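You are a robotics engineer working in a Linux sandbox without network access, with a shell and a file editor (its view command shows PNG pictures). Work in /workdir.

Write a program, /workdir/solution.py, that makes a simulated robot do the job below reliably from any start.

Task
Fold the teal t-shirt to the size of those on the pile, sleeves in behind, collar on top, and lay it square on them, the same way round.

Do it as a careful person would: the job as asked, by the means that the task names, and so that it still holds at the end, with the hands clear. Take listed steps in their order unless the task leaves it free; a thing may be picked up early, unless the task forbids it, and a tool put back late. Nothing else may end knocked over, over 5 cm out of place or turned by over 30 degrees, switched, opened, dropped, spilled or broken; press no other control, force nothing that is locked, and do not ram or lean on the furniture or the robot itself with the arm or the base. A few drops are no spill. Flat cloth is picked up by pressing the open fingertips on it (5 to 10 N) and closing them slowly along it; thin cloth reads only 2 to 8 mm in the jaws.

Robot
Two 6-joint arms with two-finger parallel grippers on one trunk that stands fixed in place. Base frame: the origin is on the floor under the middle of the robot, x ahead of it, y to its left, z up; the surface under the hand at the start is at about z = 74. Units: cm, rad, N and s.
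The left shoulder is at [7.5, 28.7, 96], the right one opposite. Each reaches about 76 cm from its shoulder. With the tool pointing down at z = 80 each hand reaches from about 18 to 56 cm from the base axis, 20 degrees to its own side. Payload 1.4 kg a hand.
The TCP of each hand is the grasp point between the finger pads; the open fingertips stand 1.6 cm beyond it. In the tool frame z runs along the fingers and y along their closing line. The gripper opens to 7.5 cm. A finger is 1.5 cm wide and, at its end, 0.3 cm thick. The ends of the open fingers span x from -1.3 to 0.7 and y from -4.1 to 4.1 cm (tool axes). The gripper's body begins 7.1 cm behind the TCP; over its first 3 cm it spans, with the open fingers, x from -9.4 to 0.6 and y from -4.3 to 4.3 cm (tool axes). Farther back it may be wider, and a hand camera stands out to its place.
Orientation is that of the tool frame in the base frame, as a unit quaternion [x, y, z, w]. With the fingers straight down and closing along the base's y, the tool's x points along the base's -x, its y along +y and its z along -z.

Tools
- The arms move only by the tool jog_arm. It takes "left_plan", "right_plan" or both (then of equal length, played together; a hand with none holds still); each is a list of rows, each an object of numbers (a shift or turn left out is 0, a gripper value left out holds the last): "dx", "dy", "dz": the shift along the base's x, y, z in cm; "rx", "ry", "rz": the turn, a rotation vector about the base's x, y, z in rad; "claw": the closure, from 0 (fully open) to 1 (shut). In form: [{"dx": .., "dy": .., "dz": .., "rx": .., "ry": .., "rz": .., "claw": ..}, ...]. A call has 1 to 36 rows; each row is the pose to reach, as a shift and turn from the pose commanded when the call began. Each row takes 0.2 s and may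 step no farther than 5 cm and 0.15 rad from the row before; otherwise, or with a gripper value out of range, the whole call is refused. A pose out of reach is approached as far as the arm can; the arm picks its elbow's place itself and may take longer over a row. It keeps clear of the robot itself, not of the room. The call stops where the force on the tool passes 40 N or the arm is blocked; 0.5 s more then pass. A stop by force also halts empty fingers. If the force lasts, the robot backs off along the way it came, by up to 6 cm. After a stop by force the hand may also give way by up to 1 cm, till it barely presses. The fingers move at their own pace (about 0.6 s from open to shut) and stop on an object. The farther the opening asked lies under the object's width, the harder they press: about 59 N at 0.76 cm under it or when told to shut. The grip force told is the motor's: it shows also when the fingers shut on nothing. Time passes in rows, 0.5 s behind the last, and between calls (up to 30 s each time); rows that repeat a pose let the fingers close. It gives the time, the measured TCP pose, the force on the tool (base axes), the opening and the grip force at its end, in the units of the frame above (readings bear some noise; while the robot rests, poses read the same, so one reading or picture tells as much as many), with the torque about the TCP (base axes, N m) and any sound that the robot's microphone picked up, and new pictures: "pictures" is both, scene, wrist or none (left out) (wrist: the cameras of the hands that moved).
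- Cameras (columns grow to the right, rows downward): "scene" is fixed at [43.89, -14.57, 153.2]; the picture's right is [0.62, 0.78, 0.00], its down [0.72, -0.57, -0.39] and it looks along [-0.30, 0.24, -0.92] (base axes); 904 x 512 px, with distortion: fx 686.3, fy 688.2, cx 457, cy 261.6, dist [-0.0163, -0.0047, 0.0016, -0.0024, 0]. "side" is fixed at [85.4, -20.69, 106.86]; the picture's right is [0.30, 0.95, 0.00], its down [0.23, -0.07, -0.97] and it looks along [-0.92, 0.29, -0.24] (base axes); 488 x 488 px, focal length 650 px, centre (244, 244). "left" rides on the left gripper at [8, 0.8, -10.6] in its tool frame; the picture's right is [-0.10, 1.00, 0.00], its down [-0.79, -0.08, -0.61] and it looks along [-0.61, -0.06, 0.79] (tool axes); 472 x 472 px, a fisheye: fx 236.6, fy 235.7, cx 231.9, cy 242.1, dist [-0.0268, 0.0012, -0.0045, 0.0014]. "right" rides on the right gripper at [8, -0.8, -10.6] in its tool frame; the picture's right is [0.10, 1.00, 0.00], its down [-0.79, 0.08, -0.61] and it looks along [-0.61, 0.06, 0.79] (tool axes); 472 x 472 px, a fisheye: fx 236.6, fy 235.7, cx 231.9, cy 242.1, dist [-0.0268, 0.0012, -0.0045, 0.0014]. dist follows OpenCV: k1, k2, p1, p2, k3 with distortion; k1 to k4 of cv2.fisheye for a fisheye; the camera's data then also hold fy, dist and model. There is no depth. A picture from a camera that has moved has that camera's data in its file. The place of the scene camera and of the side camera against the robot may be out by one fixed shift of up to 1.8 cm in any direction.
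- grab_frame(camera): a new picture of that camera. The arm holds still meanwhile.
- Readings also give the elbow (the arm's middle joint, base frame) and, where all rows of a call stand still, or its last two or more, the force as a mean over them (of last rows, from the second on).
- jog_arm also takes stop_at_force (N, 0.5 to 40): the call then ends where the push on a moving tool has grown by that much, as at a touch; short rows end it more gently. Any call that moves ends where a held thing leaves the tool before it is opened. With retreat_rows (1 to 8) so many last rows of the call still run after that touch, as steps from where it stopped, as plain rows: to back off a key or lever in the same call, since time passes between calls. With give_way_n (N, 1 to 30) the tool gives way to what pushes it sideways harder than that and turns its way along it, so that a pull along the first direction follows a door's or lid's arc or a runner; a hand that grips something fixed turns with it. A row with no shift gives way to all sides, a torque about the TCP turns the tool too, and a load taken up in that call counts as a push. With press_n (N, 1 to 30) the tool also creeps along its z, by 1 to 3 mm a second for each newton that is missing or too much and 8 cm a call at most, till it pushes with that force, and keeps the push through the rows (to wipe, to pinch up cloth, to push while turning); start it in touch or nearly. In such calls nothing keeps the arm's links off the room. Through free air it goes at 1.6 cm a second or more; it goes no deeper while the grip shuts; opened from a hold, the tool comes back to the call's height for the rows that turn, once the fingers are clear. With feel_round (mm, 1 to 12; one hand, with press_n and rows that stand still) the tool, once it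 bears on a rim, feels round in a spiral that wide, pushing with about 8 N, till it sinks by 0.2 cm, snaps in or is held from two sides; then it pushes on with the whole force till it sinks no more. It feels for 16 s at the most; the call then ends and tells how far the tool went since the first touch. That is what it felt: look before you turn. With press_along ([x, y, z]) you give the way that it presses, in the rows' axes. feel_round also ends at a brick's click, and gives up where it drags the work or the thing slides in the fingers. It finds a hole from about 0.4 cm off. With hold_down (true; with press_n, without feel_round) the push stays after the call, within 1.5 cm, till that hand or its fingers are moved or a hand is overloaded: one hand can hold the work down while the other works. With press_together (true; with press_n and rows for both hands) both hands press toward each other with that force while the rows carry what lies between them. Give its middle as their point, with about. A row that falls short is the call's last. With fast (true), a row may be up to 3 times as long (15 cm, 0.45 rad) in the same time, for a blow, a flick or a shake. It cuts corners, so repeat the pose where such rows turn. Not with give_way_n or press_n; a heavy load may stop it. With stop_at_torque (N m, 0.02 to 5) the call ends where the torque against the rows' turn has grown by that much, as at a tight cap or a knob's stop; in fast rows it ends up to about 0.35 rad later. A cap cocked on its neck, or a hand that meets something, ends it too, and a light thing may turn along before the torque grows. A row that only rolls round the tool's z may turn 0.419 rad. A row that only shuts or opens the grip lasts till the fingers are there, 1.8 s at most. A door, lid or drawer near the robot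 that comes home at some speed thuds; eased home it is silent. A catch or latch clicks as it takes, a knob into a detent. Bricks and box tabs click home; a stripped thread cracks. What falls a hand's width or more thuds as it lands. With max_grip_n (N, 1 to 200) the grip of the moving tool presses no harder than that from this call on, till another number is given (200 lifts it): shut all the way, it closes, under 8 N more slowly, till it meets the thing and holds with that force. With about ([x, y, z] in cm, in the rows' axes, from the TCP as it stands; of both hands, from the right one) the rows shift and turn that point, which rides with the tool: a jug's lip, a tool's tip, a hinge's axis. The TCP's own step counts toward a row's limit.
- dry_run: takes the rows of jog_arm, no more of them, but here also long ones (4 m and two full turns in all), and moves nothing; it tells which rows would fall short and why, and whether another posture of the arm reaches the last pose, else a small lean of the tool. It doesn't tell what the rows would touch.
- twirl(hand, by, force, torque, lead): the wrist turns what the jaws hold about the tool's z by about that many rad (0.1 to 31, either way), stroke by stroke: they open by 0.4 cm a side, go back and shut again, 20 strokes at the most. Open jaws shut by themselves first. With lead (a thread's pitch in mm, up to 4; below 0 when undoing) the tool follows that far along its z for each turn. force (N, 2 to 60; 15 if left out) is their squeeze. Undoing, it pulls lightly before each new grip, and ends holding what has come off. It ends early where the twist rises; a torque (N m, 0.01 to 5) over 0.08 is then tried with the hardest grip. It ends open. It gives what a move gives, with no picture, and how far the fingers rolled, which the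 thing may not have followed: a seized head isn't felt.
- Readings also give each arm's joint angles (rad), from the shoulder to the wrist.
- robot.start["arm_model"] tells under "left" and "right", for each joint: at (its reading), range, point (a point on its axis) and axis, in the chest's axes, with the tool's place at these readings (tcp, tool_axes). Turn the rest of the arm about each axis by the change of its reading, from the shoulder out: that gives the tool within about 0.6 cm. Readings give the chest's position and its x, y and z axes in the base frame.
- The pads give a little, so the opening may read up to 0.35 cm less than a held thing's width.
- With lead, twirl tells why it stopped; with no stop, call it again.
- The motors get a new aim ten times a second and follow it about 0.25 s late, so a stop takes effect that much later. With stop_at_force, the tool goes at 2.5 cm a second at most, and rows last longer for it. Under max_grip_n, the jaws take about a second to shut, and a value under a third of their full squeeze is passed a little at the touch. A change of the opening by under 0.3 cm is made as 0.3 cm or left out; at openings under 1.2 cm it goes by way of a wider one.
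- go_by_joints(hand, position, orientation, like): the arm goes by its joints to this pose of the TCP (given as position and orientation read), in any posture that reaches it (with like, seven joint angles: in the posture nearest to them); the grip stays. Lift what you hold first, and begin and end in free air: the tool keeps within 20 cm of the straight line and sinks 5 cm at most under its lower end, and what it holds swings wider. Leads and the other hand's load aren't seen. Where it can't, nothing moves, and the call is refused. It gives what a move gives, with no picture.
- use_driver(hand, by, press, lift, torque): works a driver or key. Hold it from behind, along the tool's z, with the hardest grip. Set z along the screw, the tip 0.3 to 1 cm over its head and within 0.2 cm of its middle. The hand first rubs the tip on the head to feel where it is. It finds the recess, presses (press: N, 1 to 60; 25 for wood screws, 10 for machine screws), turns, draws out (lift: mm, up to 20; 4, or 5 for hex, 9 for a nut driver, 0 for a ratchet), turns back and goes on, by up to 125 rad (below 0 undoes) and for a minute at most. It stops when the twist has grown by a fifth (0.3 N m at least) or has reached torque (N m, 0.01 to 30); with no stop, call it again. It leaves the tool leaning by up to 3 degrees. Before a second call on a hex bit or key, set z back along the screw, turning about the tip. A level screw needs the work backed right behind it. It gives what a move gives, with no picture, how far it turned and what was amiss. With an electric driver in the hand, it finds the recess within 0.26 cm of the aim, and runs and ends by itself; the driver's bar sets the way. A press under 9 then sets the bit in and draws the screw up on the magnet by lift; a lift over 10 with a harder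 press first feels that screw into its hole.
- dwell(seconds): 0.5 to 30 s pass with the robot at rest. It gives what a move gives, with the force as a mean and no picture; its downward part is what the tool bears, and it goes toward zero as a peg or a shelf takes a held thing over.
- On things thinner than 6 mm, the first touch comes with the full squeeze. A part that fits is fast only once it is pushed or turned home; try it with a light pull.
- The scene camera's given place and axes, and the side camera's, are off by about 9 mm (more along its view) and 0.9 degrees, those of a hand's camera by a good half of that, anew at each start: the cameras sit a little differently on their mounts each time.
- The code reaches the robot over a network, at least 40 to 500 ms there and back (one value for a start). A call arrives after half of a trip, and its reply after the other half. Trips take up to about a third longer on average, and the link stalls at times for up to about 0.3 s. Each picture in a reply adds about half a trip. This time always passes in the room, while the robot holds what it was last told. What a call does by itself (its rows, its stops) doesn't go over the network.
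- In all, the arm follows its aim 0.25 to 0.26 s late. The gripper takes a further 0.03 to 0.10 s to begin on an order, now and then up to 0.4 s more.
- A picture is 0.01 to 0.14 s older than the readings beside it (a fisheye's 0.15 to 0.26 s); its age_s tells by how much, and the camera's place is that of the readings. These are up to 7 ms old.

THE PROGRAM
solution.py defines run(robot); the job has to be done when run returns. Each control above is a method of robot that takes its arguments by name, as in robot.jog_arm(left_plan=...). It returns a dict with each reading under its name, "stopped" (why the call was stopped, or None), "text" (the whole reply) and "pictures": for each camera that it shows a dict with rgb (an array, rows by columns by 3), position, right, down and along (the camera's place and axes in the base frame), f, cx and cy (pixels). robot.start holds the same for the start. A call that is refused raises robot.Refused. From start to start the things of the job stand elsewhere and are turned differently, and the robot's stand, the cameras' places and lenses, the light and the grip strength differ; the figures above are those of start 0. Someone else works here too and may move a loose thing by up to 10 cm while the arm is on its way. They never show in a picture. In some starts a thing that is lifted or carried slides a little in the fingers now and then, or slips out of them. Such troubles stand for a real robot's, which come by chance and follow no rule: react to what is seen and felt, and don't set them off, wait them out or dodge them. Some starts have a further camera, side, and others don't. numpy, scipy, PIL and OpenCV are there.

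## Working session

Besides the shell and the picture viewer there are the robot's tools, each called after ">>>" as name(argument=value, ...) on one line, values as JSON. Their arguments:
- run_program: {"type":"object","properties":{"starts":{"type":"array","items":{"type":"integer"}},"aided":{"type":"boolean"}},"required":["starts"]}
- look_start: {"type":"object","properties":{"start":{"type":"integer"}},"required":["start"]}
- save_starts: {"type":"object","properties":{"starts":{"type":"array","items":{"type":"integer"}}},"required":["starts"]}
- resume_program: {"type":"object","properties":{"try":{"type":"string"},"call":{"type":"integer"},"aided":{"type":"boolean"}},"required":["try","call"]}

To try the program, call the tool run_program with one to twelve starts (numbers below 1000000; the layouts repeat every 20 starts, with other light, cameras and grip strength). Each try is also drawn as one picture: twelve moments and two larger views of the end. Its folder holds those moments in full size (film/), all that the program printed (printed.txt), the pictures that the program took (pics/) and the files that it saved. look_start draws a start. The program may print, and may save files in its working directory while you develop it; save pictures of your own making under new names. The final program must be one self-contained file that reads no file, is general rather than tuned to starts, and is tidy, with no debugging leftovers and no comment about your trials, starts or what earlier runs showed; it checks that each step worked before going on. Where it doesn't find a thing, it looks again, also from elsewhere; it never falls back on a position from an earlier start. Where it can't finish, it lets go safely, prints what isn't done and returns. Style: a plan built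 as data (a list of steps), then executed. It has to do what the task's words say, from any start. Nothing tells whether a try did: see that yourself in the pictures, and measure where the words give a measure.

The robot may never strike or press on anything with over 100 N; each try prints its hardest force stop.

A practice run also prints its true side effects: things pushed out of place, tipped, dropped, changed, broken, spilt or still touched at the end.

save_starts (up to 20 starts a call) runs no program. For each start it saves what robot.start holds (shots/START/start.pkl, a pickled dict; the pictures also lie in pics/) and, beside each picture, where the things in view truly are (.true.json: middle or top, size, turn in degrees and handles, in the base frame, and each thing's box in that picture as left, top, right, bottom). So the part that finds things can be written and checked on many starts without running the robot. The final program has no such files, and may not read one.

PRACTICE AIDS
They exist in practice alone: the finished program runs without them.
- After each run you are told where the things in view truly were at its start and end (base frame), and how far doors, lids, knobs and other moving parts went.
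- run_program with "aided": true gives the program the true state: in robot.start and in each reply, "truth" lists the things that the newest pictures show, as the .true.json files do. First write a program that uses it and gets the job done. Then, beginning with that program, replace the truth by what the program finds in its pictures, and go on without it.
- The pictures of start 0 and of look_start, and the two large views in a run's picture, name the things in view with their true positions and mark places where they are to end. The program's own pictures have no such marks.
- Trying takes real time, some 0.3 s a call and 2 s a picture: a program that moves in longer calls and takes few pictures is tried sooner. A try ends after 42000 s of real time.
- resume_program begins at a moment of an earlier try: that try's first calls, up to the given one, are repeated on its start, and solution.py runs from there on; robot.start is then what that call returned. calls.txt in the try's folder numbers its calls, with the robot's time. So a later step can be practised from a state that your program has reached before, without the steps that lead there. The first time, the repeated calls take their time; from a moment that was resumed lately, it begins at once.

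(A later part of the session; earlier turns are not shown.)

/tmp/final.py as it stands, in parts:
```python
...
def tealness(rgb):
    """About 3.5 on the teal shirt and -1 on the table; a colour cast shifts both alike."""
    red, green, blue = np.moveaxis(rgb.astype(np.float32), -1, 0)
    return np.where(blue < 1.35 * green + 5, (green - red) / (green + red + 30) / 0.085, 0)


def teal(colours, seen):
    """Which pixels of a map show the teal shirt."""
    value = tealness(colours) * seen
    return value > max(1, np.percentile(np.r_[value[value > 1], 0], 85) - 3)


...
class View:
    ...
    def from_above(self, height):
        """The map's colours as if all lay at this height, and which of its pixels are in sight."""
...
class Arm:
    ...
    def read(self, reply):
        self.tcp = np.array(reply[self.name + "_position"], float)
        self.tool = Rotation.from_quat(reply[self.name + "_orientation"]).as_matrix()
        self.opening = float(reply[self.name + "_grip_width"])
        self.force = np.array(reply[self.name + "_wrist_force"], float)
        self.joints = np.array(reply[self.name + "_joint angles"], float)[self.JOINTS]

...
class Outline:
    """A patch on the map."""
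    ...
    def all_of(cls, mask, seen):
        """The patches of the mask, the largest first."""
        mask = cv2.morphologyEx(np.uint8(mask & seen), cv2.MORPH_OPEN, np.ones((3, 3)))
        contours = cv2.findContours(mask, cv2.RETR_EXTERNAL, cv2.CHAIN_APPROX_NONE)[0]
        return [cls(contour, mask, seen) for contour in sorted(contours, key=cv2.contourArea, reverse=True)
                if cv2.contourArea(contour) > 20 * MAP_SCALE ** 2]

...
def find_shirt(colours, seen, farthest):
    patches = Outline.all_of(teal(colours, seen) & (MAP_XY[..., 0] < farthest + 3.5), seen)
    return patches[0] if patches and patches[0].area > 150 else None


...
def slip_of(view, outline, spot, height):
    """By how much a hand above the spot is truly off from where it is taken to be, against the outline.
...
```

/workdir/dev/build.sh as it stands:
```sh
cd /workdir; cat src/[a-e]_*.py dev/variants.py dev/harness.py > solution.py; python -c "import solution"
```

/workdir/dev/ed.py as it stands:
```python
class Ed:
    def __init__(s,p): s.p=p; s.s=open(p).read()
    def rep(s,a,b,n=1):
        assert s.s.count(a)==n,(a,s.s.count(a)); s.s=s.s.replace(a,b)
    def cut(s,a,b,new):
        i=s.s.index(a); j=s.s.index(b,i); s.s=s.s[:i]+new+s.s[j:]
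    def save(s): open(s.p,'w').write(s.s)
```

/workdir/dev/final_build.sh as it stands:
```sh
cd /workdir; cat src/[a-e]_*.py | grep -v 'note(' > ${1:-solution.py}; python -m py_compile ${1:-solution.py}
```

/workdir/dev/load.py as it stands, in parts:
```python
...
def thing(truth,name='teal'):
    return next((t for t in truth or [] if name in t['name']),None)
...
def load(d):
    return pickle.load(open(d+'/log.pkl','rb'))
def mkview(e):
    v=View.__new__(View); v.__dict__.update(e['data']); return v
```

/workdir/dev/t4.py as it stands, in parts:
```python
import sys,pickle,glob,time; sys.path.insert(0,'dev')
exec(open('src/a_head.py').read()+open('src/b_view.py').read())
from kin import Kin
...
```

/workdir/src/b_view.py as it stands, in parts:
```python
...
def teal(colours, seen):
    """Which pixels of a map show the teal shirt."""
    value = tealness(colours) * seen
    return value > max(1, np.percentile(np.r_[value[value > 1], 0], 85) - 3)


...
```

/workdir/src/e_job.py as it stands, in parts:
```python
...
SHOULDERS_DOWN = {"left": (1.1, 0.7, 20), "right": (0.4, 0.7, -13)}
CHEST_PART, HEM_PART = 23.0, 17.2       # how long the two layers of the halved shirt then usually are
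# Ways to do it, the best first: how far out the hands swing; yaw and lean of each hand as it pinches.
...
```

View /workdir/view/g.jpg

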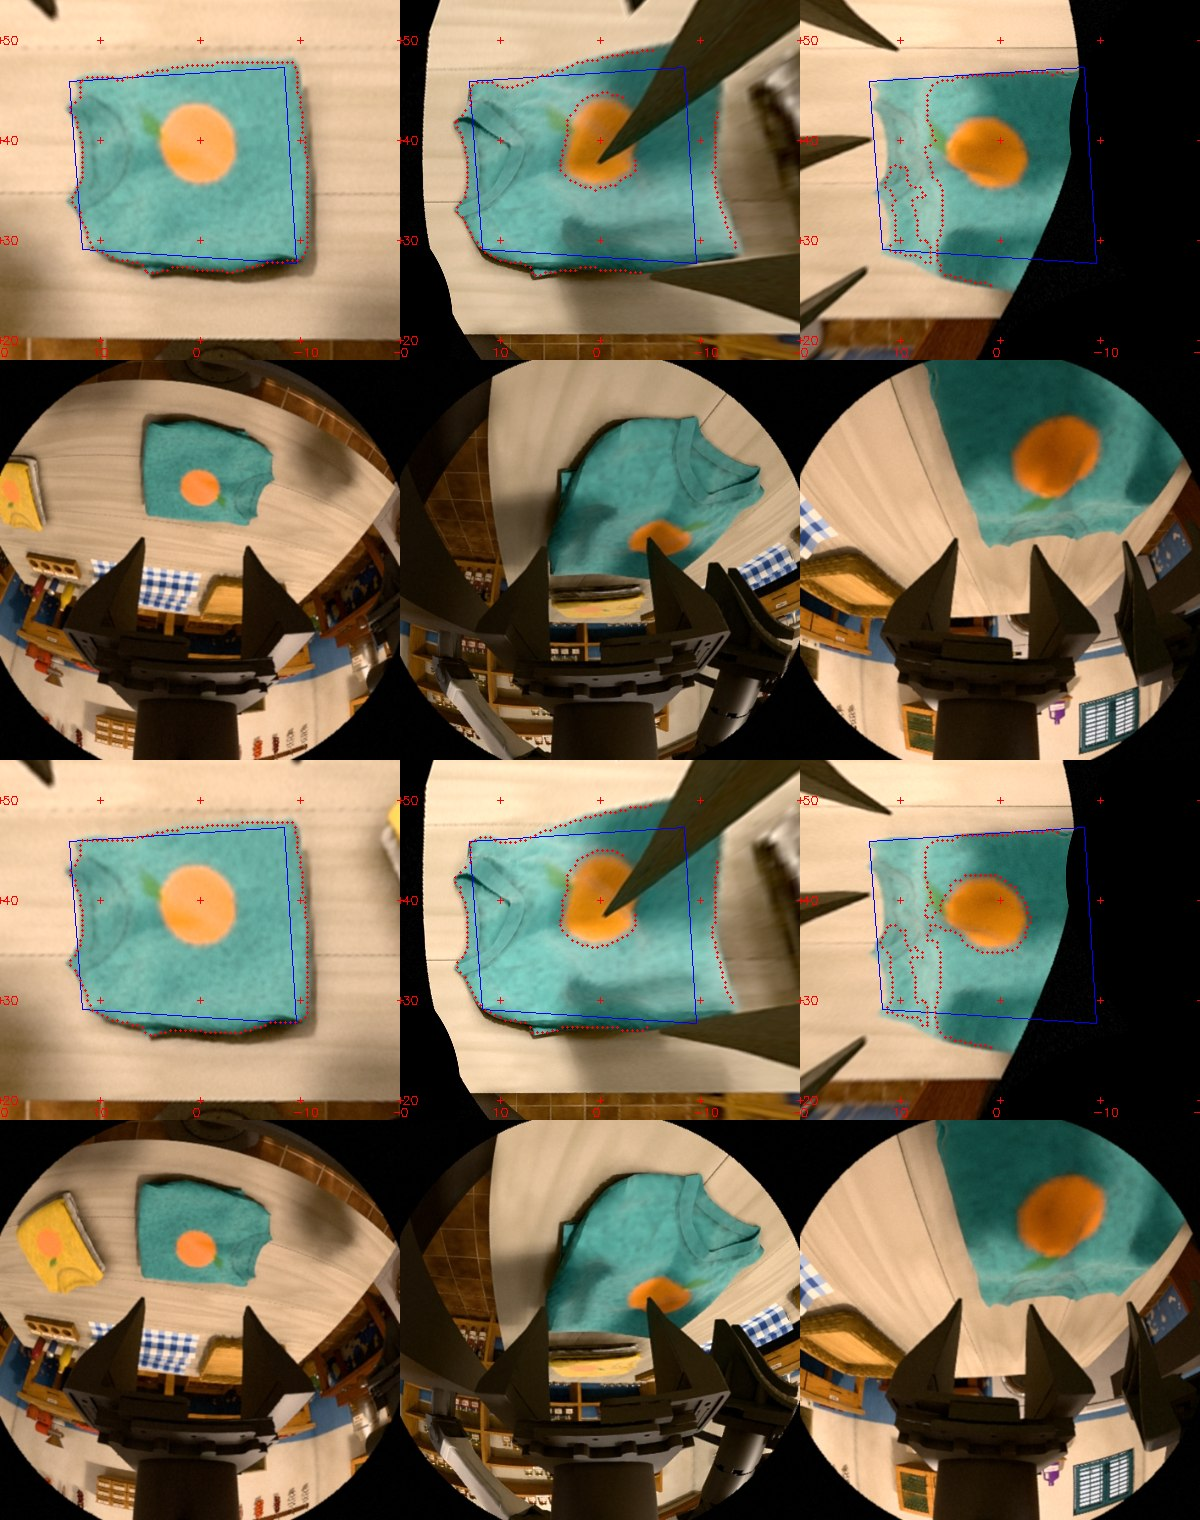

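```bash
cd /workdir; cat > dev/tv.py <<'E'
exec(open('dev/load.py').read())
# tv.py RUNS: cache the maps of the close views with the outline they were matched against
import copy
out=[]
for run in sys.argv[1:]:
  for d in sorted(glob.glob(f'runs/{run}_*')):
    L=load(d); last=None
    for i,e in enumerate(L):
        if e['kind']!='view': continue
        w=e['where']
        if 'look_at_shirt' in w or 'aim_at' in w or 'follow_hem' in w:
            h=75.5 if ('carry' in w or 'halved' in w) else 79.5 if ('on_pile' in w or 'look_at_pile' in w) else 74.7
            col,seen=mkview(e).from_above(h)
            t=next((thing(x['reply'].get('truth')) for x in L[:i][::-1] if 'reply' in x and thing(x['reply'].get('truth'))),None)
            v=tealness(col); m=teal(col,seen)&seen
            P=Outline.all_of(m,seen)
            if not P: continue
            M=np.uint8(P[0].mask); ring=(cv2.dilate(M,np.ones((81,81)))>0)&~(cv2.dilate(M,np.ones((41,41)))>0)&seen
            inner=(cv2.erode(np.uint8(m)&M,np.ones((5,5)))>0)
            if ring.sum()<200 or inner.sum()<200: continue
            out.append((d,w,e['name'],np.percentile(v[ring],[10,50,75]),np.percentile(v[inner],[2,15,50,85]),max(1,np.percentile(np.r_[(v*seen)[v*seen>1],0],85)-3)))
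pickle.dump(out,open('/tmp/tv.pkl','wb'))
A=np.array([np.r_[o[3],o[4],o[5]] for o in out]); print(len(A))
np.set_printoptions(precision=2)
for k in ('look_at_shirt','aim_at'):
    m=np.array([k in o[1] for o in out]); print(k,m.sum(),'cols: table 10/50/75, shirt 2/15/50/85, thr')
    for q in (0,1,10,50,90,99,100): print(q,np.percentile(A[m],q,axis=0))
    print('thr - table50',np.percentile(A[m,7]-A[m,1],[0,1,10,50,90,99,100]))
    print('shirt85 - table50',np.percentile(A[m,6]-A[m,1],[0,1,10,50,90,99,100]))
for o in out:
    if '8966' in o[0] and 'carry' in o[1]: print(o[1:])
E
time python dev/tv.py 044 047 049
```

```text
658
look_at_shirt 332 cols: table 10/50/75, shirt 2/15/50/85, thr
0 [-3.09 -1.14 -1.09  1.25  1.59  2.2   3.03  1.  ]
1 [-2.98 -1.12 -1.08  1.52  2.09  2.7   3.07  1.  ]
10 [-2.76 -1.   -0.96  1.88  2.5   3.15  3.46  1.  ]
50 [-1.15 -0.87 -0.83  2.31  2.9   3.48  3.88  1.  ]
90 [-0.88 -0.71 -0.67  2.78  3.32  3.77  4.4   1.36]
99 [-0.63 -0.37 -0.33  3.01  3.52  3.96  4.72  1.65]
100 [-0.42 -0.35 -0.32  3.22  3.58  4.    4.79  1.74]
thr - table50 [1.35 1.37 1.74 1.91 2.23 2.48 2.57]
shirt85 - table50 [4.05 4.08 4.29 4.69 5.28 5.54 5.61]
aim_at 290 cols: table 10/50/75, shirt 2/15/50/85, thr
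0 [-3.31 -1.51 -1.08  1.11  1.34  1.85  2.51  1.  ]
1 [-3.13 -1.39 -1.05  1.16  1.41  1.94  2.96  1.  ]
10 [-2.92 -1.05 -0.98  1.34  1.62  2.55  3.36  1.  ]
50 [-1.37 -0.88 -0.82  1.89  2.44  3.23  4.1   1.02]
90 [-0.88 -0.68 -0.51  2.31  2.93  3.8   5.02  1.77]
99 [-0.6  -0.39  0.    2.89  3.7   4.64  5.5   2.25]
100 [-0.5  -0.35  0.    3.88  4.28  4.97  5.73  2.59]
thr - table50 [1.35 1.49 1.74 2.03 2.58 3.13 3.49]
shirt85 - table50 [3.47 3.77 4.22 5.01 5.87 6.34 6.64]
('carry_over/handle/aim_at/view', 'left', array([-2.9 , -1.02, -0.86]), array([1.84, 2.26, 2.88, 3.78]), 1)
('carry_over/handle/aim_at/view', 'right', array([-3.  , -1.12, -1.08]), array([2.55, 2.87, 4.47, 5.13]), np.float32(1.9632354))
('carry_over/handle/aim_at/view', 'left', array([-2.9 , -0.96, -0.85]), array([1.86, 2.29, 2.9 , 3.88]), 1)
('carry_over/handle/aim_at/view', 'right', array([-3.14, -1.12, -1.08]), array([2.59, 2.85, 4.35, 5.1 ]), np.float32(1.9586778))
real	0m33.298s
user	0m32.680s
sys	0m1.217s
```

```bash
cd /workdir; ls runs | cut -c1-3 | uniq -c | tr '\n' ' '; cat > dev/tw.py <<'E'
exec(open('dev/load.py').read())
# tw.py RUNS: the close views' alignment under different thresholds
H={'lay_out':75,'fold_far':74.5,'fold_in_half':74.8,'carry':75.5}
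def t_old(c,s):
    v=tealness(c)*s; return v>max(1,np.percentile(np.r_[v[v>1],0],85)-3)
def t_new(k):
    def f(c,s):
        v=tealness(c); return v>np.median(np.r_[v[s&(v<1)],-0.9])+k
    return f
T=[t_old,t_new(1.9),t_new(1.4)]; out=[]
for run in sys.argv[1:]:
  for d in sorted(glob.glob(f'runs/{run}_*')):
    L=load(d); last=None
    for i,e in enumerate(L):
        if e['kind']!='view': continue
        w=e['where']
        if 'look_at_shirt' in w: last=e
        if 'aim_at' in w and last is not None:
            h=next(v for k,v in H.items() if k in w); n=next(x for x in L[i:] if x.get('tag')=='slip'); spot=np.array(n['goal'][0]); r=[]
            col,seen=mkview(last).from_above(h); v=tealness(col); lev=np.median(v[seen&(v<1)])
            c2,s2=mkview(e).from_above(h); v2=tealness(c2); lev2=np.median(np.r_[v2[s2&(v2<1)],-0.9])
            for f in T:
                teal=f; o=find_shirt(col,seen,62)
                if o is None or o.hidden>0.01: break
                s,db=slip_of(mkview(e),o,spot,h); r.append(np.r_[s,db])
            if len(r)==len(T): out.append((d[5:],w.split('/')[0],e['name'],np.array(r),lev,lev2))
pickle.dump(out,open('/tmp/tw.pkl','wb')); np.set_printoptions(precision=2)
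print('levels',np.percentile([o[4] for o in out],[0,1,50,99,100]),np.percentile([o[5] for o in out],[0,1,50,99,100]))
for k in sorted({(o[1],o[2]) for o in out}):
    A=np.array([o[3] for o in out if (o[1],o[2])==k]); print(k,len(A))
    for j in range(len(T)): print('   mean',A[:,j].mean(0),'sd',A[:,j].std(0),'max doubt %.2f'%A[:,j,3].max())
for o in out:
    if np.abs(o[3][:,:2]-o[3][0,:2]).max()>0.6 or o[3][:,3].max()>0.25: print(o[0],o[1],o[2],*o[3])
E
time python dev/tw.py 041 044 045 046 047 048 049
```

```text
      1 003       2 004      12 005       8 006      12 007       4 008      12 009       2 010      12 011      12 012      12 013      12 014      12 015       3 016       2 017      12 018      12 019       3 020       8 021      12 022      12 023      12 024      12 025      12 026      12 027       4 028      12 029      12 030      12 031      12 032      12 033      12 034      12 035      12 036      12 037      12 038      12 039      13 040      12 041       1 042       1 043      12 044      12 045      12 046      12 047      12 048      12 049 levels [-1.53 -1.52 -0.86 -0.38 -0.37] [-1.56 -1.35 -0.86 -0.4  -0.31]
('carry_over', 'left') 82
   mean [ 0.41 -0.64 -0.6   0.06] sd [0.27 0.4  0.32 0.04] max doubt 0.18
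   mean [ 0.42 -0.65 -0.61  0.06] sd [0.27 0.39 0.32 0.04] max doubt 0.18
   mean [ 0.4  -0.61 -0.58  0.06] sd [0.27 0.39 0.33 0.04] max doubt 0.18
('carry_over', 'right') 82
   mean [0.4  0.47 0.06 0.02] sd [0.26 0.74 0.31 0.05] max doubt 0.36
   mean [0.36 0.37 0.11 0.01] sd [0.24 0.37 0.23 0.02] max doubt 0.12
   mean [0.38 0.24 0.19 0.01] sd [0.24 0.38 0.22 0.02] max doubt 0.12
('fold_far_side', 'left') 81
   mean [ 0.31 -0.68  0.02  0.  ] sd [0.34 0.26 0.14 0.  ] max doubt 0.01
   mean [ 0.3  -0.68 -0.01  0.  ] sd [0.33 0.27 0.17 0.  ] max doubt 0.01
   mean [ 0.4  -0.57 -0.01  0.  ] sd [0.34 0.27 0.15 0.  ] max doubt 0.01
('fold_far_side', 'right') 81
   mean [-0.09 -0.49  0.16  0.  ] sd [0.3  0.42 0.27 0.01] max doubt 0.08
   mean [-0.08 -0.48  0.16  0.  ] sd [0.31 0.43 0.29 0.01] max doubt 0.09
   mean [-0.04 -0.58  0.2   0.01] sd [0.48 0.43 0.34 0.07] max doubt 0.60
('fold_in_half', 'left') 81
   mean [ 0.15 -0.06  0.03  0.01] sd [0.34 0.37 0.25 0.03] max doubt 0.21
   mean [0.15 0.01 0.02 0.  ] sd [0.34 0.3  0.14 0.01] max doubt 0.06
   mean [0.13 0.02 0.04 0.  ] sd [0.34 0.29 0.1  0.01] max doubt 0.05
('fold_in_half', 'right') 81
   mean [0.19 0.64 0.05 0.  ] sd [0.2  0.17 0.17 0.  ] max doubt 0.04
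   mean [0.21 0.65 0.02 0.  ] sd [0.2  0.17 0.14 0.  ] max doubt 0.02
   mean [0.24 0.55 0.09 0.  ] sd [0.19 0.19 0.17 0.  ] max doubt 0.01
('lay_out', 'left') 84
   mean [-0.08 -0.72  0.26  0.  ] sd [0.41 0.31 0.23 0.  ] max doubt 0.02
   mean [-0.05 -0.68  0.31  0.  ] sd [0.4  0.3  0.22 0.  ] max doubt 0.03
   mean [ 0.02 -0.6   0.34  0.  ] sd [0.39 0.29 0.23 0.  ] max doubt 0.00
('lay_out', 'right') 84
   mean [-0.19  0.41 -0.13  0.04] sd [0.26 0.4  0.2  0.19] max doubt 1.00
   mean [-0.18  0.42 -0.11  0.04] sd [0.26 0.38 0.18 0.19] max doubt 1.00
   mean [-0.18  0.36 -0.12  0.04] sd [0.26 0.37 0.2  0.19] max doubt 1.00
041_start7279 lay_out right [0. 0. 0. 1.] [0. 0. 0. 1.] [0. 0. 0. 1.]
041_start7279 lay_out right [0. 0. 0. 1.] [0. 0. 0. 1.] [0. 0. 0. 1.]
041_start7279 lay_out right [0. 0. 0. 1.] [0. 0. 0. 1.] [0. 0. 0. 1.]
041_start7323 carry_over right [1.01 0.56 0.26 0.  ] [1.03 0.7  0.09 0.  ] [ 0.78 -0.22  0.9   0.  ]
041_start7371 carry_over right [ 0.17  0.84 -0.16  0.  ] [-0.14 -0.36  0.64  0.  ] [-0.17 -0.55  0.81  0.  ]
041_start7396 fold_far_side right [ 0.2  -0.35  0.07  0.  ] [ 0.45 -0.41  0.1   0.  ] [-3.35 -0.75 -1.5   0.6 ]
041_start7409 fold_in_half left [-0.31 -0.66 -0.99  0.1 ] [-0.47  0.46 -0.06  0.01] [-0.51  0.5  -0.    0.  ]
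044_start7692 carry_over right [ 0.77  1.04 -0.17  0.01] [ 0.67  0.8  -0.1   0.  ] [0.58 0.29 0.32 0.01]
044_start7732 carry_over right [0.46 0.49 0.02 0.  ] [ 0.42  0.56 -0.08  0.  ] [ 0.45 -0.15  0.35  0.03]
044_start7752 carry_over right [ 0.66  0.38 -0.13  0.04] [ 0.72  1.03 -0.65  0.07] [0.6  0.   0.04 0.07]
044_start7820 fold_in_half left [ 0.33 -1.8  -1.5   0.21] [0.22 0.   0.1  0.  ] [0.22 0.02 0.08 0.  ]
044_start7820 carry_over right [ 0.74  0.79 -0.12  0.  ] [0.55 0.26 0.25 0.  ] [0.54 0.06 0.3  0.  ]
047_start8422 carry_over right [ 0.44  0.82 -0.13  0.03] [0.34 0.17 0.12 0.03] [0.45 0.26 0.01 0.  ]
047_start8443 carry_over right [ 0.47  1.13 -0.37  0.  ] [ 0.44  0.81 -0.09  0.  ] [ 0.53  0.51 -0.    0.  ]
047_start8468 carry_over right [ 0.77  0.96 -0.01  0.01] [0.69 0.73 0.04 0.01] [0.49 0.21 0.46 0.02]
047_start8487 carry_over right [ 0.15  0.78 -0.07  0.  ] [0.06 0.12 0.24 0.  ] [ 0.09 -0.05  0.28  0.  ]
047_start8632 carry_over right [0.58 0.45 0.05 0.  ] [ 0.58  0.46 -0.01  0.  ] [ 0.53 -0.17  0.38  0.  ]
048_start8763 carry_over right [ 0.94  1.16 -0.47  0.02] [ 0.73  0.53 -0.06  0.02] [ 0.74  0.53 -0.06  0.03]
048_start8816 carry_over right [0.29 0.93 0.37 0.  ] [0.12 0.32 0.75 0.02] [0.21 0.39 0.72 0.02]
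048_start8836 carry_over right [0.07 0.96 0.05 0.01] [-0.09  0.25  0.57  0.  ] [-0.04  0.2   0.57  0.  ]
049_start8966 carry_over right [ 0.44  6.   -1.4   0.25] [0.41 0.15 0.36 0.  ] [ 0.45 -0.38  0.77  0.  ]
049_start8966 carry_over right [ 1.16 -1.34 -1.5   0.36] [0.23 0.22 0.08 0.  ] [ 0.27  0.49 -0.02  0.  ]
049_start8987 carry_over right [ 0.17  0.77 -0.04  0.  ] [ 0.14  0.83 -0.14  0.01] [ 0.03 -0.16  0.4   0.  ]
real	4m23.011s
user	4m12.296s
sys	0m11.284s
```

```bash
cd /workdir; cat > /tmp/e2.py <<'E'
exec(open('dev/ed.py').read()); e=Ed('src/b_view.py')
e.rep('''    """Which pixels of a map show the teal shirt."""
    value = tealness(colours) * seen
    return value > max(1, np.percentile(np.r_[value[value > 1], 0], 85) - 3)
''','''    """Which pixels of a map show the teal shirt: it stands out from the table, also where the light pales it."""
    value = tealness(colours)
    table = np.median(np.r_[value[seen & (value < 1)], -1])
    return seen & (value > max(table + 1.9, 0.8))
''')
e.save()
e=Ed('src/e_job.py')
e.rep("how long the two layers of the halved shirt then usually are","how long the two layers of the halved shirt then are")
e.save()
E
python /tmp/e2.py; sh dev/build.sh; timeout 500 python dev/fake.py 4 10 2>&1 | tail -3
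cat > /tmp/cmp.py <<'E'
exec(open('dev/load.py').read())
new=teal
def old(c,s):
    v=tealness(c)*s; return v>max(1,np.percentile(np.r_[v[v>1],0],85)-3)
D=[]
for run in ('033','036','038','044','049'):
  for d in sorted(glob.glob(f'runs/{run}_*')):
    for e in load(d):
        if e['kind']=='view' and 'look_at_shirt' in e['where']:
            col,seen=mkview(e).from_above(79.5 if ('pile' in e['where'] and 'halved' not in e['where']) else 75); r=[]
            for f in (old,new):
                teal=f; o=find_shirt(col,seen,62); r.append((o.area,o.hidden,len(o.print)) if o else (0,1,0))
            D.append(r[1][0]-r[0][0])
            if abs(D[-1])>15 or abs(r[0][1]-r[1][1])>0.02 or (r[0][2]>40)!=(r[1][2]>40): print(d,e['where'],np.round(r,2).tolist())
print(len(D),np.percentile(D,[0,1,10,50,90,99,100]))
E
python /tmp/cmp.py
```

```text
Not done: leave it smooth and square there (it has not the pile's size).
0, 0.01]}

runs/036_start6422 check_laid_out/look_at_shirt/survey/view [[1116.69, 0.0, 0.0], [1101.44, 0.0, 0.0]]
runs/038_start6808 find_things/look_at_shirt/survey/view [[653.62, 0.0, 9.0], [669.56, 0.0, 0.0]]
496 [-15.2  -7.1  -2.6   0.2   6.2  11.1  15.9]
```

```bash
cd /workdir; mkdir -p old/src050; cp src/*.py old/src050/; sh dev/final_build.sh; cp solution.py old/final_050.py; awk 'length>120' solution.py; grep -n "note\|traceback\|open(\|import" solution.py; python - <<'E'
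import ast,re
src=open('/workdir/solution.py').read(); t=ast.parse(src)
names=[n.name for n in ast.walk(t) if isinstance(n,(ast.FunctionDef,ast.ClassDef))]+[x.id for n in ast.walk(t) if isinstance(n,ast.Assign) for tg in n.targets for x in ast.walk(tg) if isinstance(x,ast.Name)]
print([n for n in set(names) if len(re.findall(r'\b'+n+r'\b',src))<2], len(src.splitlines()))
E
```

```text
3:Lengths are in cm in the robot's base frame, angles in degrees unless noted.
5:import re
6:from contextlib import suppress
7:from functools import partial
8:from typing import Callable, NamedTuple
10:import cv2
11:import numpy as np
12:from scipy.optimize import least_squares
13:from scipy.spatial import cKDTree
14:from scipy.spatial.transform import Rotation
['__getitem__'] 1229
```

>>> run_program(starts=[101000,101025,101047,101069,101092,101115,101137,101143,101171,101196,101218,101239])

```text
start 101000: the program ran to its end; ended at 180 s after 88 calls; force stops 0; side effects: none; picture: runs/050_start101000/film.png
truly, at the start (base frame, cm): teal t-shirt middle [39.4, 2.7, 75.2], its own corners (two of the hem, then the upper outer ends) [[42.2, 21.0, 75.1], [38.6, 17.2, 74.2], [52.2, 10.7, 74.9], [43.3, -6.2, 74.6]], the middle of its top edge [45.2, -14.0, 74.2], 47% lying open; folded yellow t-shirt middle [45.3, -38.8, 77.1], turned -102.0 degrees; folded white t-shirt middle [45.1, -38.8, 75.0], turned -104.0 degrees
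truly, at the end (base frame, cm): teal t-shirt middle [45.4, -37.6, 79.5], its own corners (two of the hem, then the upper outer ends) [[55.1, -33.2, 79.2], [50.5, -42.0, 78.9], [48.5, -37.6, 78.6], [46.2, -35.3, 79.5]], the middle of its top edge [56.9, -39.5, 78.1], 29% lying open; folded yellow t-shirt middle [45.1, -37.8, 77.1], turned -104.0 degrees; folded white t-shirt middle [44.7, -38.2, 75.0], turned -103.0 degrees; wooden cruet stand middle [73.6, -34.0, 75.3], turned 90.0 degrees
The shirt lies folded on the pile.

start 101025: the program ran to its end; ended at 150 s after 66 calls; force stops 0; side effects: none; picture: runs/050_start101025/film.png
truly, at the start (base frame, cm): teal t-shirt middle [36.2, 10.5, 75.2], its own corners (two of the hem, then the upper outer ends) [[44.6, 27.1, 75.1], [39.9, 24.5, 74.2], [50.9, 14.2, 74.8], [37.2, 0.8, 74.6]], the middle of its top edge [36.6, -7.2, 74.2], 47% lying open; folded yellow t-shirt middle [36.0, -27.9, 77.1], turned -92.0 degrees; folded white t-shirt middle [35.9, -27.8, 75.0], turned -95.0 degrees
truly, at the end (base frame, cm): teal t-shirt middle [34.8, -28.0, 79.5], its own corners (two of the hem, then the upper outer ends) [[40.4, -24.1, 79.0], [40.7, -30.3, 79.0], [38.4, -22.9, 79.5], [37.1, -29.9, 79.6]], the middle of its top edge [47.1, -29.4, 78.3], 29% lying open; folded yellow t-shirt middle [36.0, -27.9, 77.1], turned -92.0 degrees; folded white t-shirt middle [35.9, -27.8, 75.0], turned -95.0 degrees
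The shirt lies folded on the pile.

start 101047: the program ran to its end; ended at 165 s after 92 calls; force stops 0; side effects: none; picture: runs/050_start101047/film.png
truly, at the start (base frame, cm): teal t-shirt middle [30.7, -2.2, 75.2], its own corners (two of the hem, then the upper outer ends) [[36.2, 15.5, 75.1], [32.0, 12.2, 74.2], [44.5, 3.9, 74.9], [33.3, -11.6, 74.6]], the middle of its top edge [34.0, -19.6, 74.2], 47% lying open; folded yellow t-shirt middle [32.5, -40.8, 77.1], turned -71.0 degrees; folded white t-shirt middle [32.3, -40.3, 75.0], turned -74.0 degrees
truly, at the end (base frame, cm): teal t-shirt middle [31.0, -41.1, 79.5], its own corners (two of the hem, then the upper outer ends) [[34.9, -35.3, 79.1], [37.1, -42.4, 79.2], [34.8, -41.3, 78.6], [33.8, -41.6, 80.7]], the middle of its top edge [41.3, -39.1, 78.3], 28% lying open; folded yellow t-shirt middle [32.9, -40.5, 77.1], turned -73.0 degrees; folded white t-shirt middle [32.8, -40.4, 75.0], turned -73.0 degrees; bread basket middle [69.0, 34.0, 76.0], turned 90.0 degrees
The shirt lies folded on the pile.

start 101069: the program ran to its end; ended at 168 s after 78 calls; force stops 0; side effects: none; picture: runs/050_start101069/film.png
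truly, at the start (base frame, cm): teal t-shirt middle [42.6, 7.1, 75.2], its own corners (two of the hem, then the upper outer ends) [[46.1, 25.3, 75.1], [42.3, 21.6, 74.2], [55.7, 14.7, 74.8], [46.2, -2.0, 74.6]], the middle of its top edge [47.8, -9.8, 74.2], 47% lying open; folded yellow t-shirt middle [47.8, -35.4, 77.1], turned -77.0 degrees; folded white t-shirt middle [47.7, -34.5, 75.0], turned -79.0 degrees
truly, at the end (base frame, cm): teal t-shirt middle [46.8, -34.4, 79.5], its own corners (two of the hem, then the upper outer ends) [[51.2, -27.0, 79.4], [52.6, -36.5, 79.0], [50.9, -31.2, 78.7], [49.0, -33.9, 79.2]], the middle of its top edge [58.8, -31.8, 78.3], 31% lying open; folded yellow t-shirt middle [47.5, -34.2, 77.1], turned -78.0 degrees; folded white t-shirt middle [47.4, -33.5, 75.0], turned -78.0 degrees; wooden cruet stand middle [73.6, -29.0, 75.3], turned 90.0 degrees
The shirt lies folded on the pile.

start 101092: the program ran to its end; ended at 158 s after 86 calls; force stops 0; side effects: none; picture: runs/050_start101092/film.png
truly, at the start (base frame, cm): teal t-shirt middle [30.5, -2.2, 75.2], its own corners (two of the hem, then the upper outer ends) [[37.9, 14.8, 75.1], [33.4, 12.0, 74.2], [44.9, 2.4, 74.9], [32.0, -11.8, 74.6]], the middle of its top edge [31.9, -19.9, 74.2], 47% lying open; folded yellow t-shirt middle [38.1, -39.6, 77.1], turned -104.0 degrees; folded white t-shirt middle [38.0, -39.4, 75.0], turned -106.0 degrees; wooden cruet stand middle [68.6, -39.0, 75.3], turned 90.0 degrees
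truly, at the end (base frame, cm): teal t-shirt middle [37.8, -38.7, 79.4], its own corners (two of the hem, then the upper outer ends) [[45.5, -35.7, 79.2], [42.3, -44.3, 79.1], [41.0, -36.8, 78.7], [39.0, -40.9, 79.3]], the middle of its top edge [49.0, -42.9, 78.3], 30% lying open; folded yellow t-shirt middle [38.8, -39.0, 77.1], turned -105.0 degrees; folded white t-shirt middle [38.5, -39.2, 75.0], turned -106.0 degrees; wooden cruet stand middle [68.6, -39.0, 75.3], turned 90.0 degrees
The shirt lies folded on the pile.

start 101115: the program ran to its end; ended at 146 s after 78 calls; force stops 0; side effects: none; picture: runs/050_start101115/film.png
truly, at the start (base frame, cm): teal t-shirt middle [37.8, 2.6, 75.2], its own corners (two of the hem, then the upper outer ends) [[47.2, 18.6, 75.1], [42.4, 16.4, 74.2], [52.7, 5.3, 74.9], [38.1, -7.2, 74.6]], the middle of its top edge [37.0, -15.1, 74.2], 47% lying open; folded yellow t-shirt middle [40.2, -36.1, 77.1], turned -91.0 degrees; folded white t-shirt middle [40.0, -36.0, 75.0], turned -94.0 degrees
truly, at the end (base frame, cm): teal t-shirt middle [39.1, -34.7, 79.6], its own corners (two of the hem, then the upper outer ends) [[45.0, -29.5, 79.5], [44.1, -35.4, 79.1], [43.0, -32.2, 79.4], [40.7, -36.2, 79.7]], the middle of its top edge [50.8, -35.3, 78.3], 27% lying open; folded yellow t-shirt middle [40.1, -34.8, 77.1], turned -91.0 degrees; folded white t-shirt middle [40.0, -35.0, 75.0], turned -92.0 degrees
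The shirt lies folded on the pile.

start 101137: the program ran to its end; ended at 152 s after 78 calls; force stops 0; side effects: none; picture: runs/050_start101137/film.png
truly, at the start (base frame, cm): teal t-shirt middle [37.2, -8.7, 75.2], its own corners (two of the hem, then the upper outer ends) [[39.5, 9.7, 75.1], [36.0, 5.8, 74.2], [49.8, -0.3, 74.9], [41.4, -17.5, 74.6]], the middle of its top edge [43.5, -25.3, 74.2], 47% lying open; folded yellow t-shirt middle [40.4, -47.6, 77.1], turned -74.0 degrees; folded white t-shirt middle [40.2, -46.8, 75.0], turned -76.0 degrees
truly, at the end (base frame, cm): teal t-shirt middle [39.2, -46.3, 79.5], its own corners (two of the hem, then the upper outer ends) [[45.7, -39.9, 79.6], [45.6, -49.6, 78.9], [42.0, -43.4, 79.2], [39.2, -46.7, 79.4]], the middle of its top edge [50.8, -44.0, 78.3], 29% lying open; folded yellow t-shirt middle [40.0, -46.6, 77.1], turned -83.0 degrees; folded white t-shirt middle [39.9, -46.1, 75.0], turned -84.0 degrees; wooden cruet stand middle [68.6, -44.0, 75.3], turned 90.0 degrees
The shirt lies folded on the pile.

start 101143: the program ran to its end; ended at 171 s after 81 calls; force stops 0; side effects: none; picture: runs/050_start101143/film.png
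truly, at the start (base frame, cm): teal t-shirt middle [42.8, 2.5, 75.2], its own corners (two of the hem, then the upper outer ends) [[45.0, 20.9, 75.1], [41.5, 16.9, 74.2], [55.3, 11.0, 74.8], [47.0, -6.3, 74.6]], the middle of its top edge [49.2, -14.0, 74.2], 46% lying open; folded yellow t-shirt middle [48.0, -37.9, 77.1], turned -122.0 degrees; folded white t-shirt middle [47.8, -37.1, 75.0], turned -124.0 degrees
truly, at the end (base frame, cm): teal t-shirt middle [46.0, -35.6, 79.6], its own corners (two of the hem, then the upper outer ends) [[52.4, -36.3, 79.1], [49.0, -41.1, 79.1], [52.1, -35.5, 79.3], [45.8, -38.1, 80.0]], the middle of its top edge [54.6, -44.1, 78.3], 29% lying open; folded yellow t-shirt middle [47.3, -35.3, 77.1], turned -131.0 degrees; folded white t-shirt middle [47.4, -33.9, 75.0], turned -127.0 degrees; wooden cruet stand middle [73.6, -34.0, 75.3], turned 90.0 degrees
The shirt lies folded on the pile.

start 101171: the program ran to its end; ended at 171 s after 85 calls; force stops 0; side effects: none; picture: runs/050_start101171/film.png
truly, at the start (base frame, cm): teal t-shirt middle [36.6, -11.9, 75.2], its own corners (two of the hem, then the upper outer ends) [[40.3, 6.3, 75.1], [36.5, 2.6, 74.2], [49.8, -4.5, 74.9], [40.1, -21.0, 74.6]], the middle of its top edge [41.6, -28.9, 74.2], 47% lying open; folded yellow t-shirt middle [50.4, -49.9, 77.1], turned -87.0 degrees; folded white t-shirt middle [50.5, -49.5, 75.0], turned -89.0 degrees
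truly, at the end (base frame, cm): teal t-shirt middle [49.6, -49.3, 79.2], its own corners (two of the hem, then the upper outer ends) [[56.4, -44.1, 79.1], [55.8, -54.4, 79.1], [53.9, -46.9, 78.7], [49.9, -47.8, 78.9]], the middle of its top edge [61.4, -49.8, 78.3], 32% lying open; folded yellow t-shirt middle [50.5, -48.4, 77.1], turned -90.0 degrees; folded white t-shirt middle [50.5, -48.3, 75.0], turned -90.0 degrees
The shirt lies folded on the pile.

start 101196: the program ran to its end; ended at 165 s after 87 calls; force stops 0; side effects: none; picture: runs/050_start101196/film.png
truly, at the start (base frame, cm): teal t-shirt middle [31.4, 3.2, 75.2], its own corners (two of the hem, then the upper outer ends) [[38.2, 20.4, 75.1], [33.8, 17.5, 74.2], [45.7, 8.2, 74.8], [33.2, -6.4, 74.6]], the middle of its top edge [33.4, -14.4, 74.2], 47% lying open; folded yellow t-shirt middle [38.2, -41.2, 77.1], turned -76.0 degrees; folded white t-shirt middle [38.0, -40.3, 75.0], turned -78.0 degrees; wooden cruet stand middle [63.6, -34.0, 75.3], turned 90.0 degrees; checked napkin middle [68.9, -0.5, 75.3], its own corners [[83.1, 14.2, 74.0], [57.3, 17.0, 74.0], [58.0, -17.0, 74.0], [74.2, -18.6, 74.0]], 65% lying open
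truly, at the end (base frame, cm): teal t-shirt middle [37.2, -40.6, 79.3], its own corners (two of the hem, then the upper outer ends) [[42.3, -34.2, 79.0], [44.0, -42.9, 79.1], [41.9, -42.3, 78.6], [39.2, -41.3, 80.5]], the middle of its top edge [49.3, -39.9, 78.3], 31% lying open; folded yellow t-shirt middle [38.0, -39.3, 77.1], turned -79.0 degrees; folded white t-shirt middle [38.1, -38.8, 75.0], turned -80.0 degrees; bread basket middle [69.0, 34.0, 76.0], turned 90.0 degrees; wooden cruet stand middle [63.6, -34.0, 75.3], turned 90.0 degrees
The shirt lies folded on the pile.

start 101218: the program ran to its end; ended at 189 s after 78 calls; force stops 0; side effects: none; picture: runs/050_start101218/film.png
truly, at the start (base frame, cm): teal t-shirt middle [46.9, 3.5, 75.2], its own corners (two of the hem, then the upper outer ends) [[50.9, 21.6, 75.1], [47.0, 18.0, 74.2], [60.2, 10.7, 74.8], [50.2, -5.7, 74.6]], the middle of its top edge [51.6, -13.6, 74.2], 47% lying open; folded yellow t-shirt middle [41.9, -34.5, 77.1], turned -84.0 degrees; folded white t-shirt middle [41.9, -33.8, 75.0], turned -86.0 degrees
truly, at the end (base frame, cm): teal t-shirt middle [40.0, -33.6, 79.6], its own corners (two of the hem, then the upper outer ends) [[45.8, -29.6, 79.2], [46.4, -36.0, 79.1], [43.7, -30.0, 79.2], [41.8, -35.0, 79.6]], the middle of its top edge [51.3, -33.5, 78.3], 28% lying open; folded yellow t-shirt middle [41.9, -33.0, 77.1], turned -86.0 degrees; folded white t-shirt middle [41.9, -32.8, 75.0], turned -87.0 degrees
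The shirt lies folded on the pile.

start 101239: the program ran to its end; ended at 174 s after 88 calls; force stops 0; side effects: none; picture: runs/050_start101239/film.png
truly, at the start (base frame, cm): teal t-shirt middle [36.5, 5.4, 75.2], its own corners (two of the hem, then the upper outer ends) [[45.9, 21.4, 75.1], [41.1, 19.2, 74.2], [51.4, 8.2, 74.8], [36.9, -4.3, 74.6]], the middle of its top edge [35.7, -12.3, 74.2], 47% lying open; folded yellow t-shirt middle [40.2, -39.6, 77.1], turned -112.0 degrees; folded white t-shirt middle [40.0, -38.9, 75.0], turned -114.0 degrees
truly, at the end (base frame, cm): teal t-shirt middle [39.7, -38.5, 79.4], its own corners (two of the hem, then the upper outer ends) [[46.8, -37.1, 79.1], [43.8, -45.4, 79.1], [44.4, -37.8, 78.6], [41.5, -40.7, 79.3]], the middle of its top edge [50.7, -44.0, 78.3], 32% lying open; folded yellow t-shirt middle [40.8, -38.7, 77.1], turned -115.0 degrees; folded white t-shirt middle [40.5, -38.3, 75.0], turned -117.0 degrees; wooden cruet stand middle [68.6, -34.0, 75.3], turned 90.0 degrees
The shirt lies folded on the pile.
```

```bash
cd /workdir; cat > runs/050.txt <<'E'
101000 45.4 -37.6 56.9 -39.5 45.1 -37.8 -104
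101025 34.8 -28.0 47.1 -29.4 36.0 -27.9 -92
101047 31.0 -41.1 41.3 -39.1 32.9 -40.5 -73
101069 46.8 -34.4 58.8 -31.8 47.5 -34.2 -78
101092 37.8 -38.7 49.0 -42.9 38.8 -39.0 -105
101115 39.1 -34.7 50.8 -35.3 40.1 -34.8 -91
101137 39.2 -46.3 50.8 -44.0 40.0 -46.6 -83
101143 46.0 -35.6 54.6 -44.1 47.3 -35.3 -131
101171 49.6 -49.3 61.4 -49.8 50.5 -48.4 -90
101196 37.2 -40.6 49.3 -39.9 38.0 -39.3 -79
101218 40.0 -33.6 51.3 -33.5 41.9 -33.0 -86
101239 39.7 -38.5 50.7 -44.0 40.8 -38.7 -115
E
python dev/fin.py 050 < runs/050.txt; cmp solution.py old/final_050.py && echo same
```

```text
start   length width fill rough turn | middle s,t | neck s,t | edges back,front,left,right
101000   21.2  20.1  0.95  3.7    3 | [ 0.2 -0.3] [ 0.4 -1.2] [-1.2 -0.2  1.1  0.5]
101025   21.7  18.8  0.94  3.2    1 | [-1.2  0.1] [-0.3  1.1] [ 0.3 -1.3 -0.1  0.2]
101047   21.4  19.8  0.93  3.9    1 | [-2.  0.] [-3.   1.1] [ 0.8 -1.7  0.7  0.4]
101069   22.0  20.0  0.96  3.4    2 | [-0.7  0.1] [0.1 0. ] [ 0.2 -1.   0.7  1. ]
101092   21.9  20.4  0.93  3.1   -2 | [-1. -0.] [-0.6  1.1] [ 0.3 -1.   1.1  0.8]
101115   21.4  18.3  0.93  4.0    2 | [-1.  -0.1] [-0.7  0.3] [ 0.1 -1.5  0.4 -0.6]
101137   21.4  19.6  0.95  4.2    3 | [-0.8 -0.4] [-0.4 -1.3] [-0.3 -1.1  0.7  0.4]
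101143   22.4  19.5  0.94  3.4    0 | [-0.8  1.1] [-0.2  1.9] [ 0.1 -0.4 -0.6  1.3]
101171   21.5  21.0  0.96  1.9    0 | [-0.9  0.9] [-0.6  1.4] [ 0.1 -0.9  0.2  1.9]
101196   22.0  20.1  0.94  3.6   -3 | [-1.   1.1] [-0.5  2.7] [ 0.3 -0.8 -0.5  1.8]
101218   21.4  19.5  0.94  3.3    1 | [-1.9  0.5] [-2.1  1.2] [ 0.9 -2.1 -0.2  1. ]
101239   22.2  20.4  0.95  3.3    1 | [-1.1  0.3] [-0.2  0.6] [ 0.4 -0.8  0.6  1. ]
same
```

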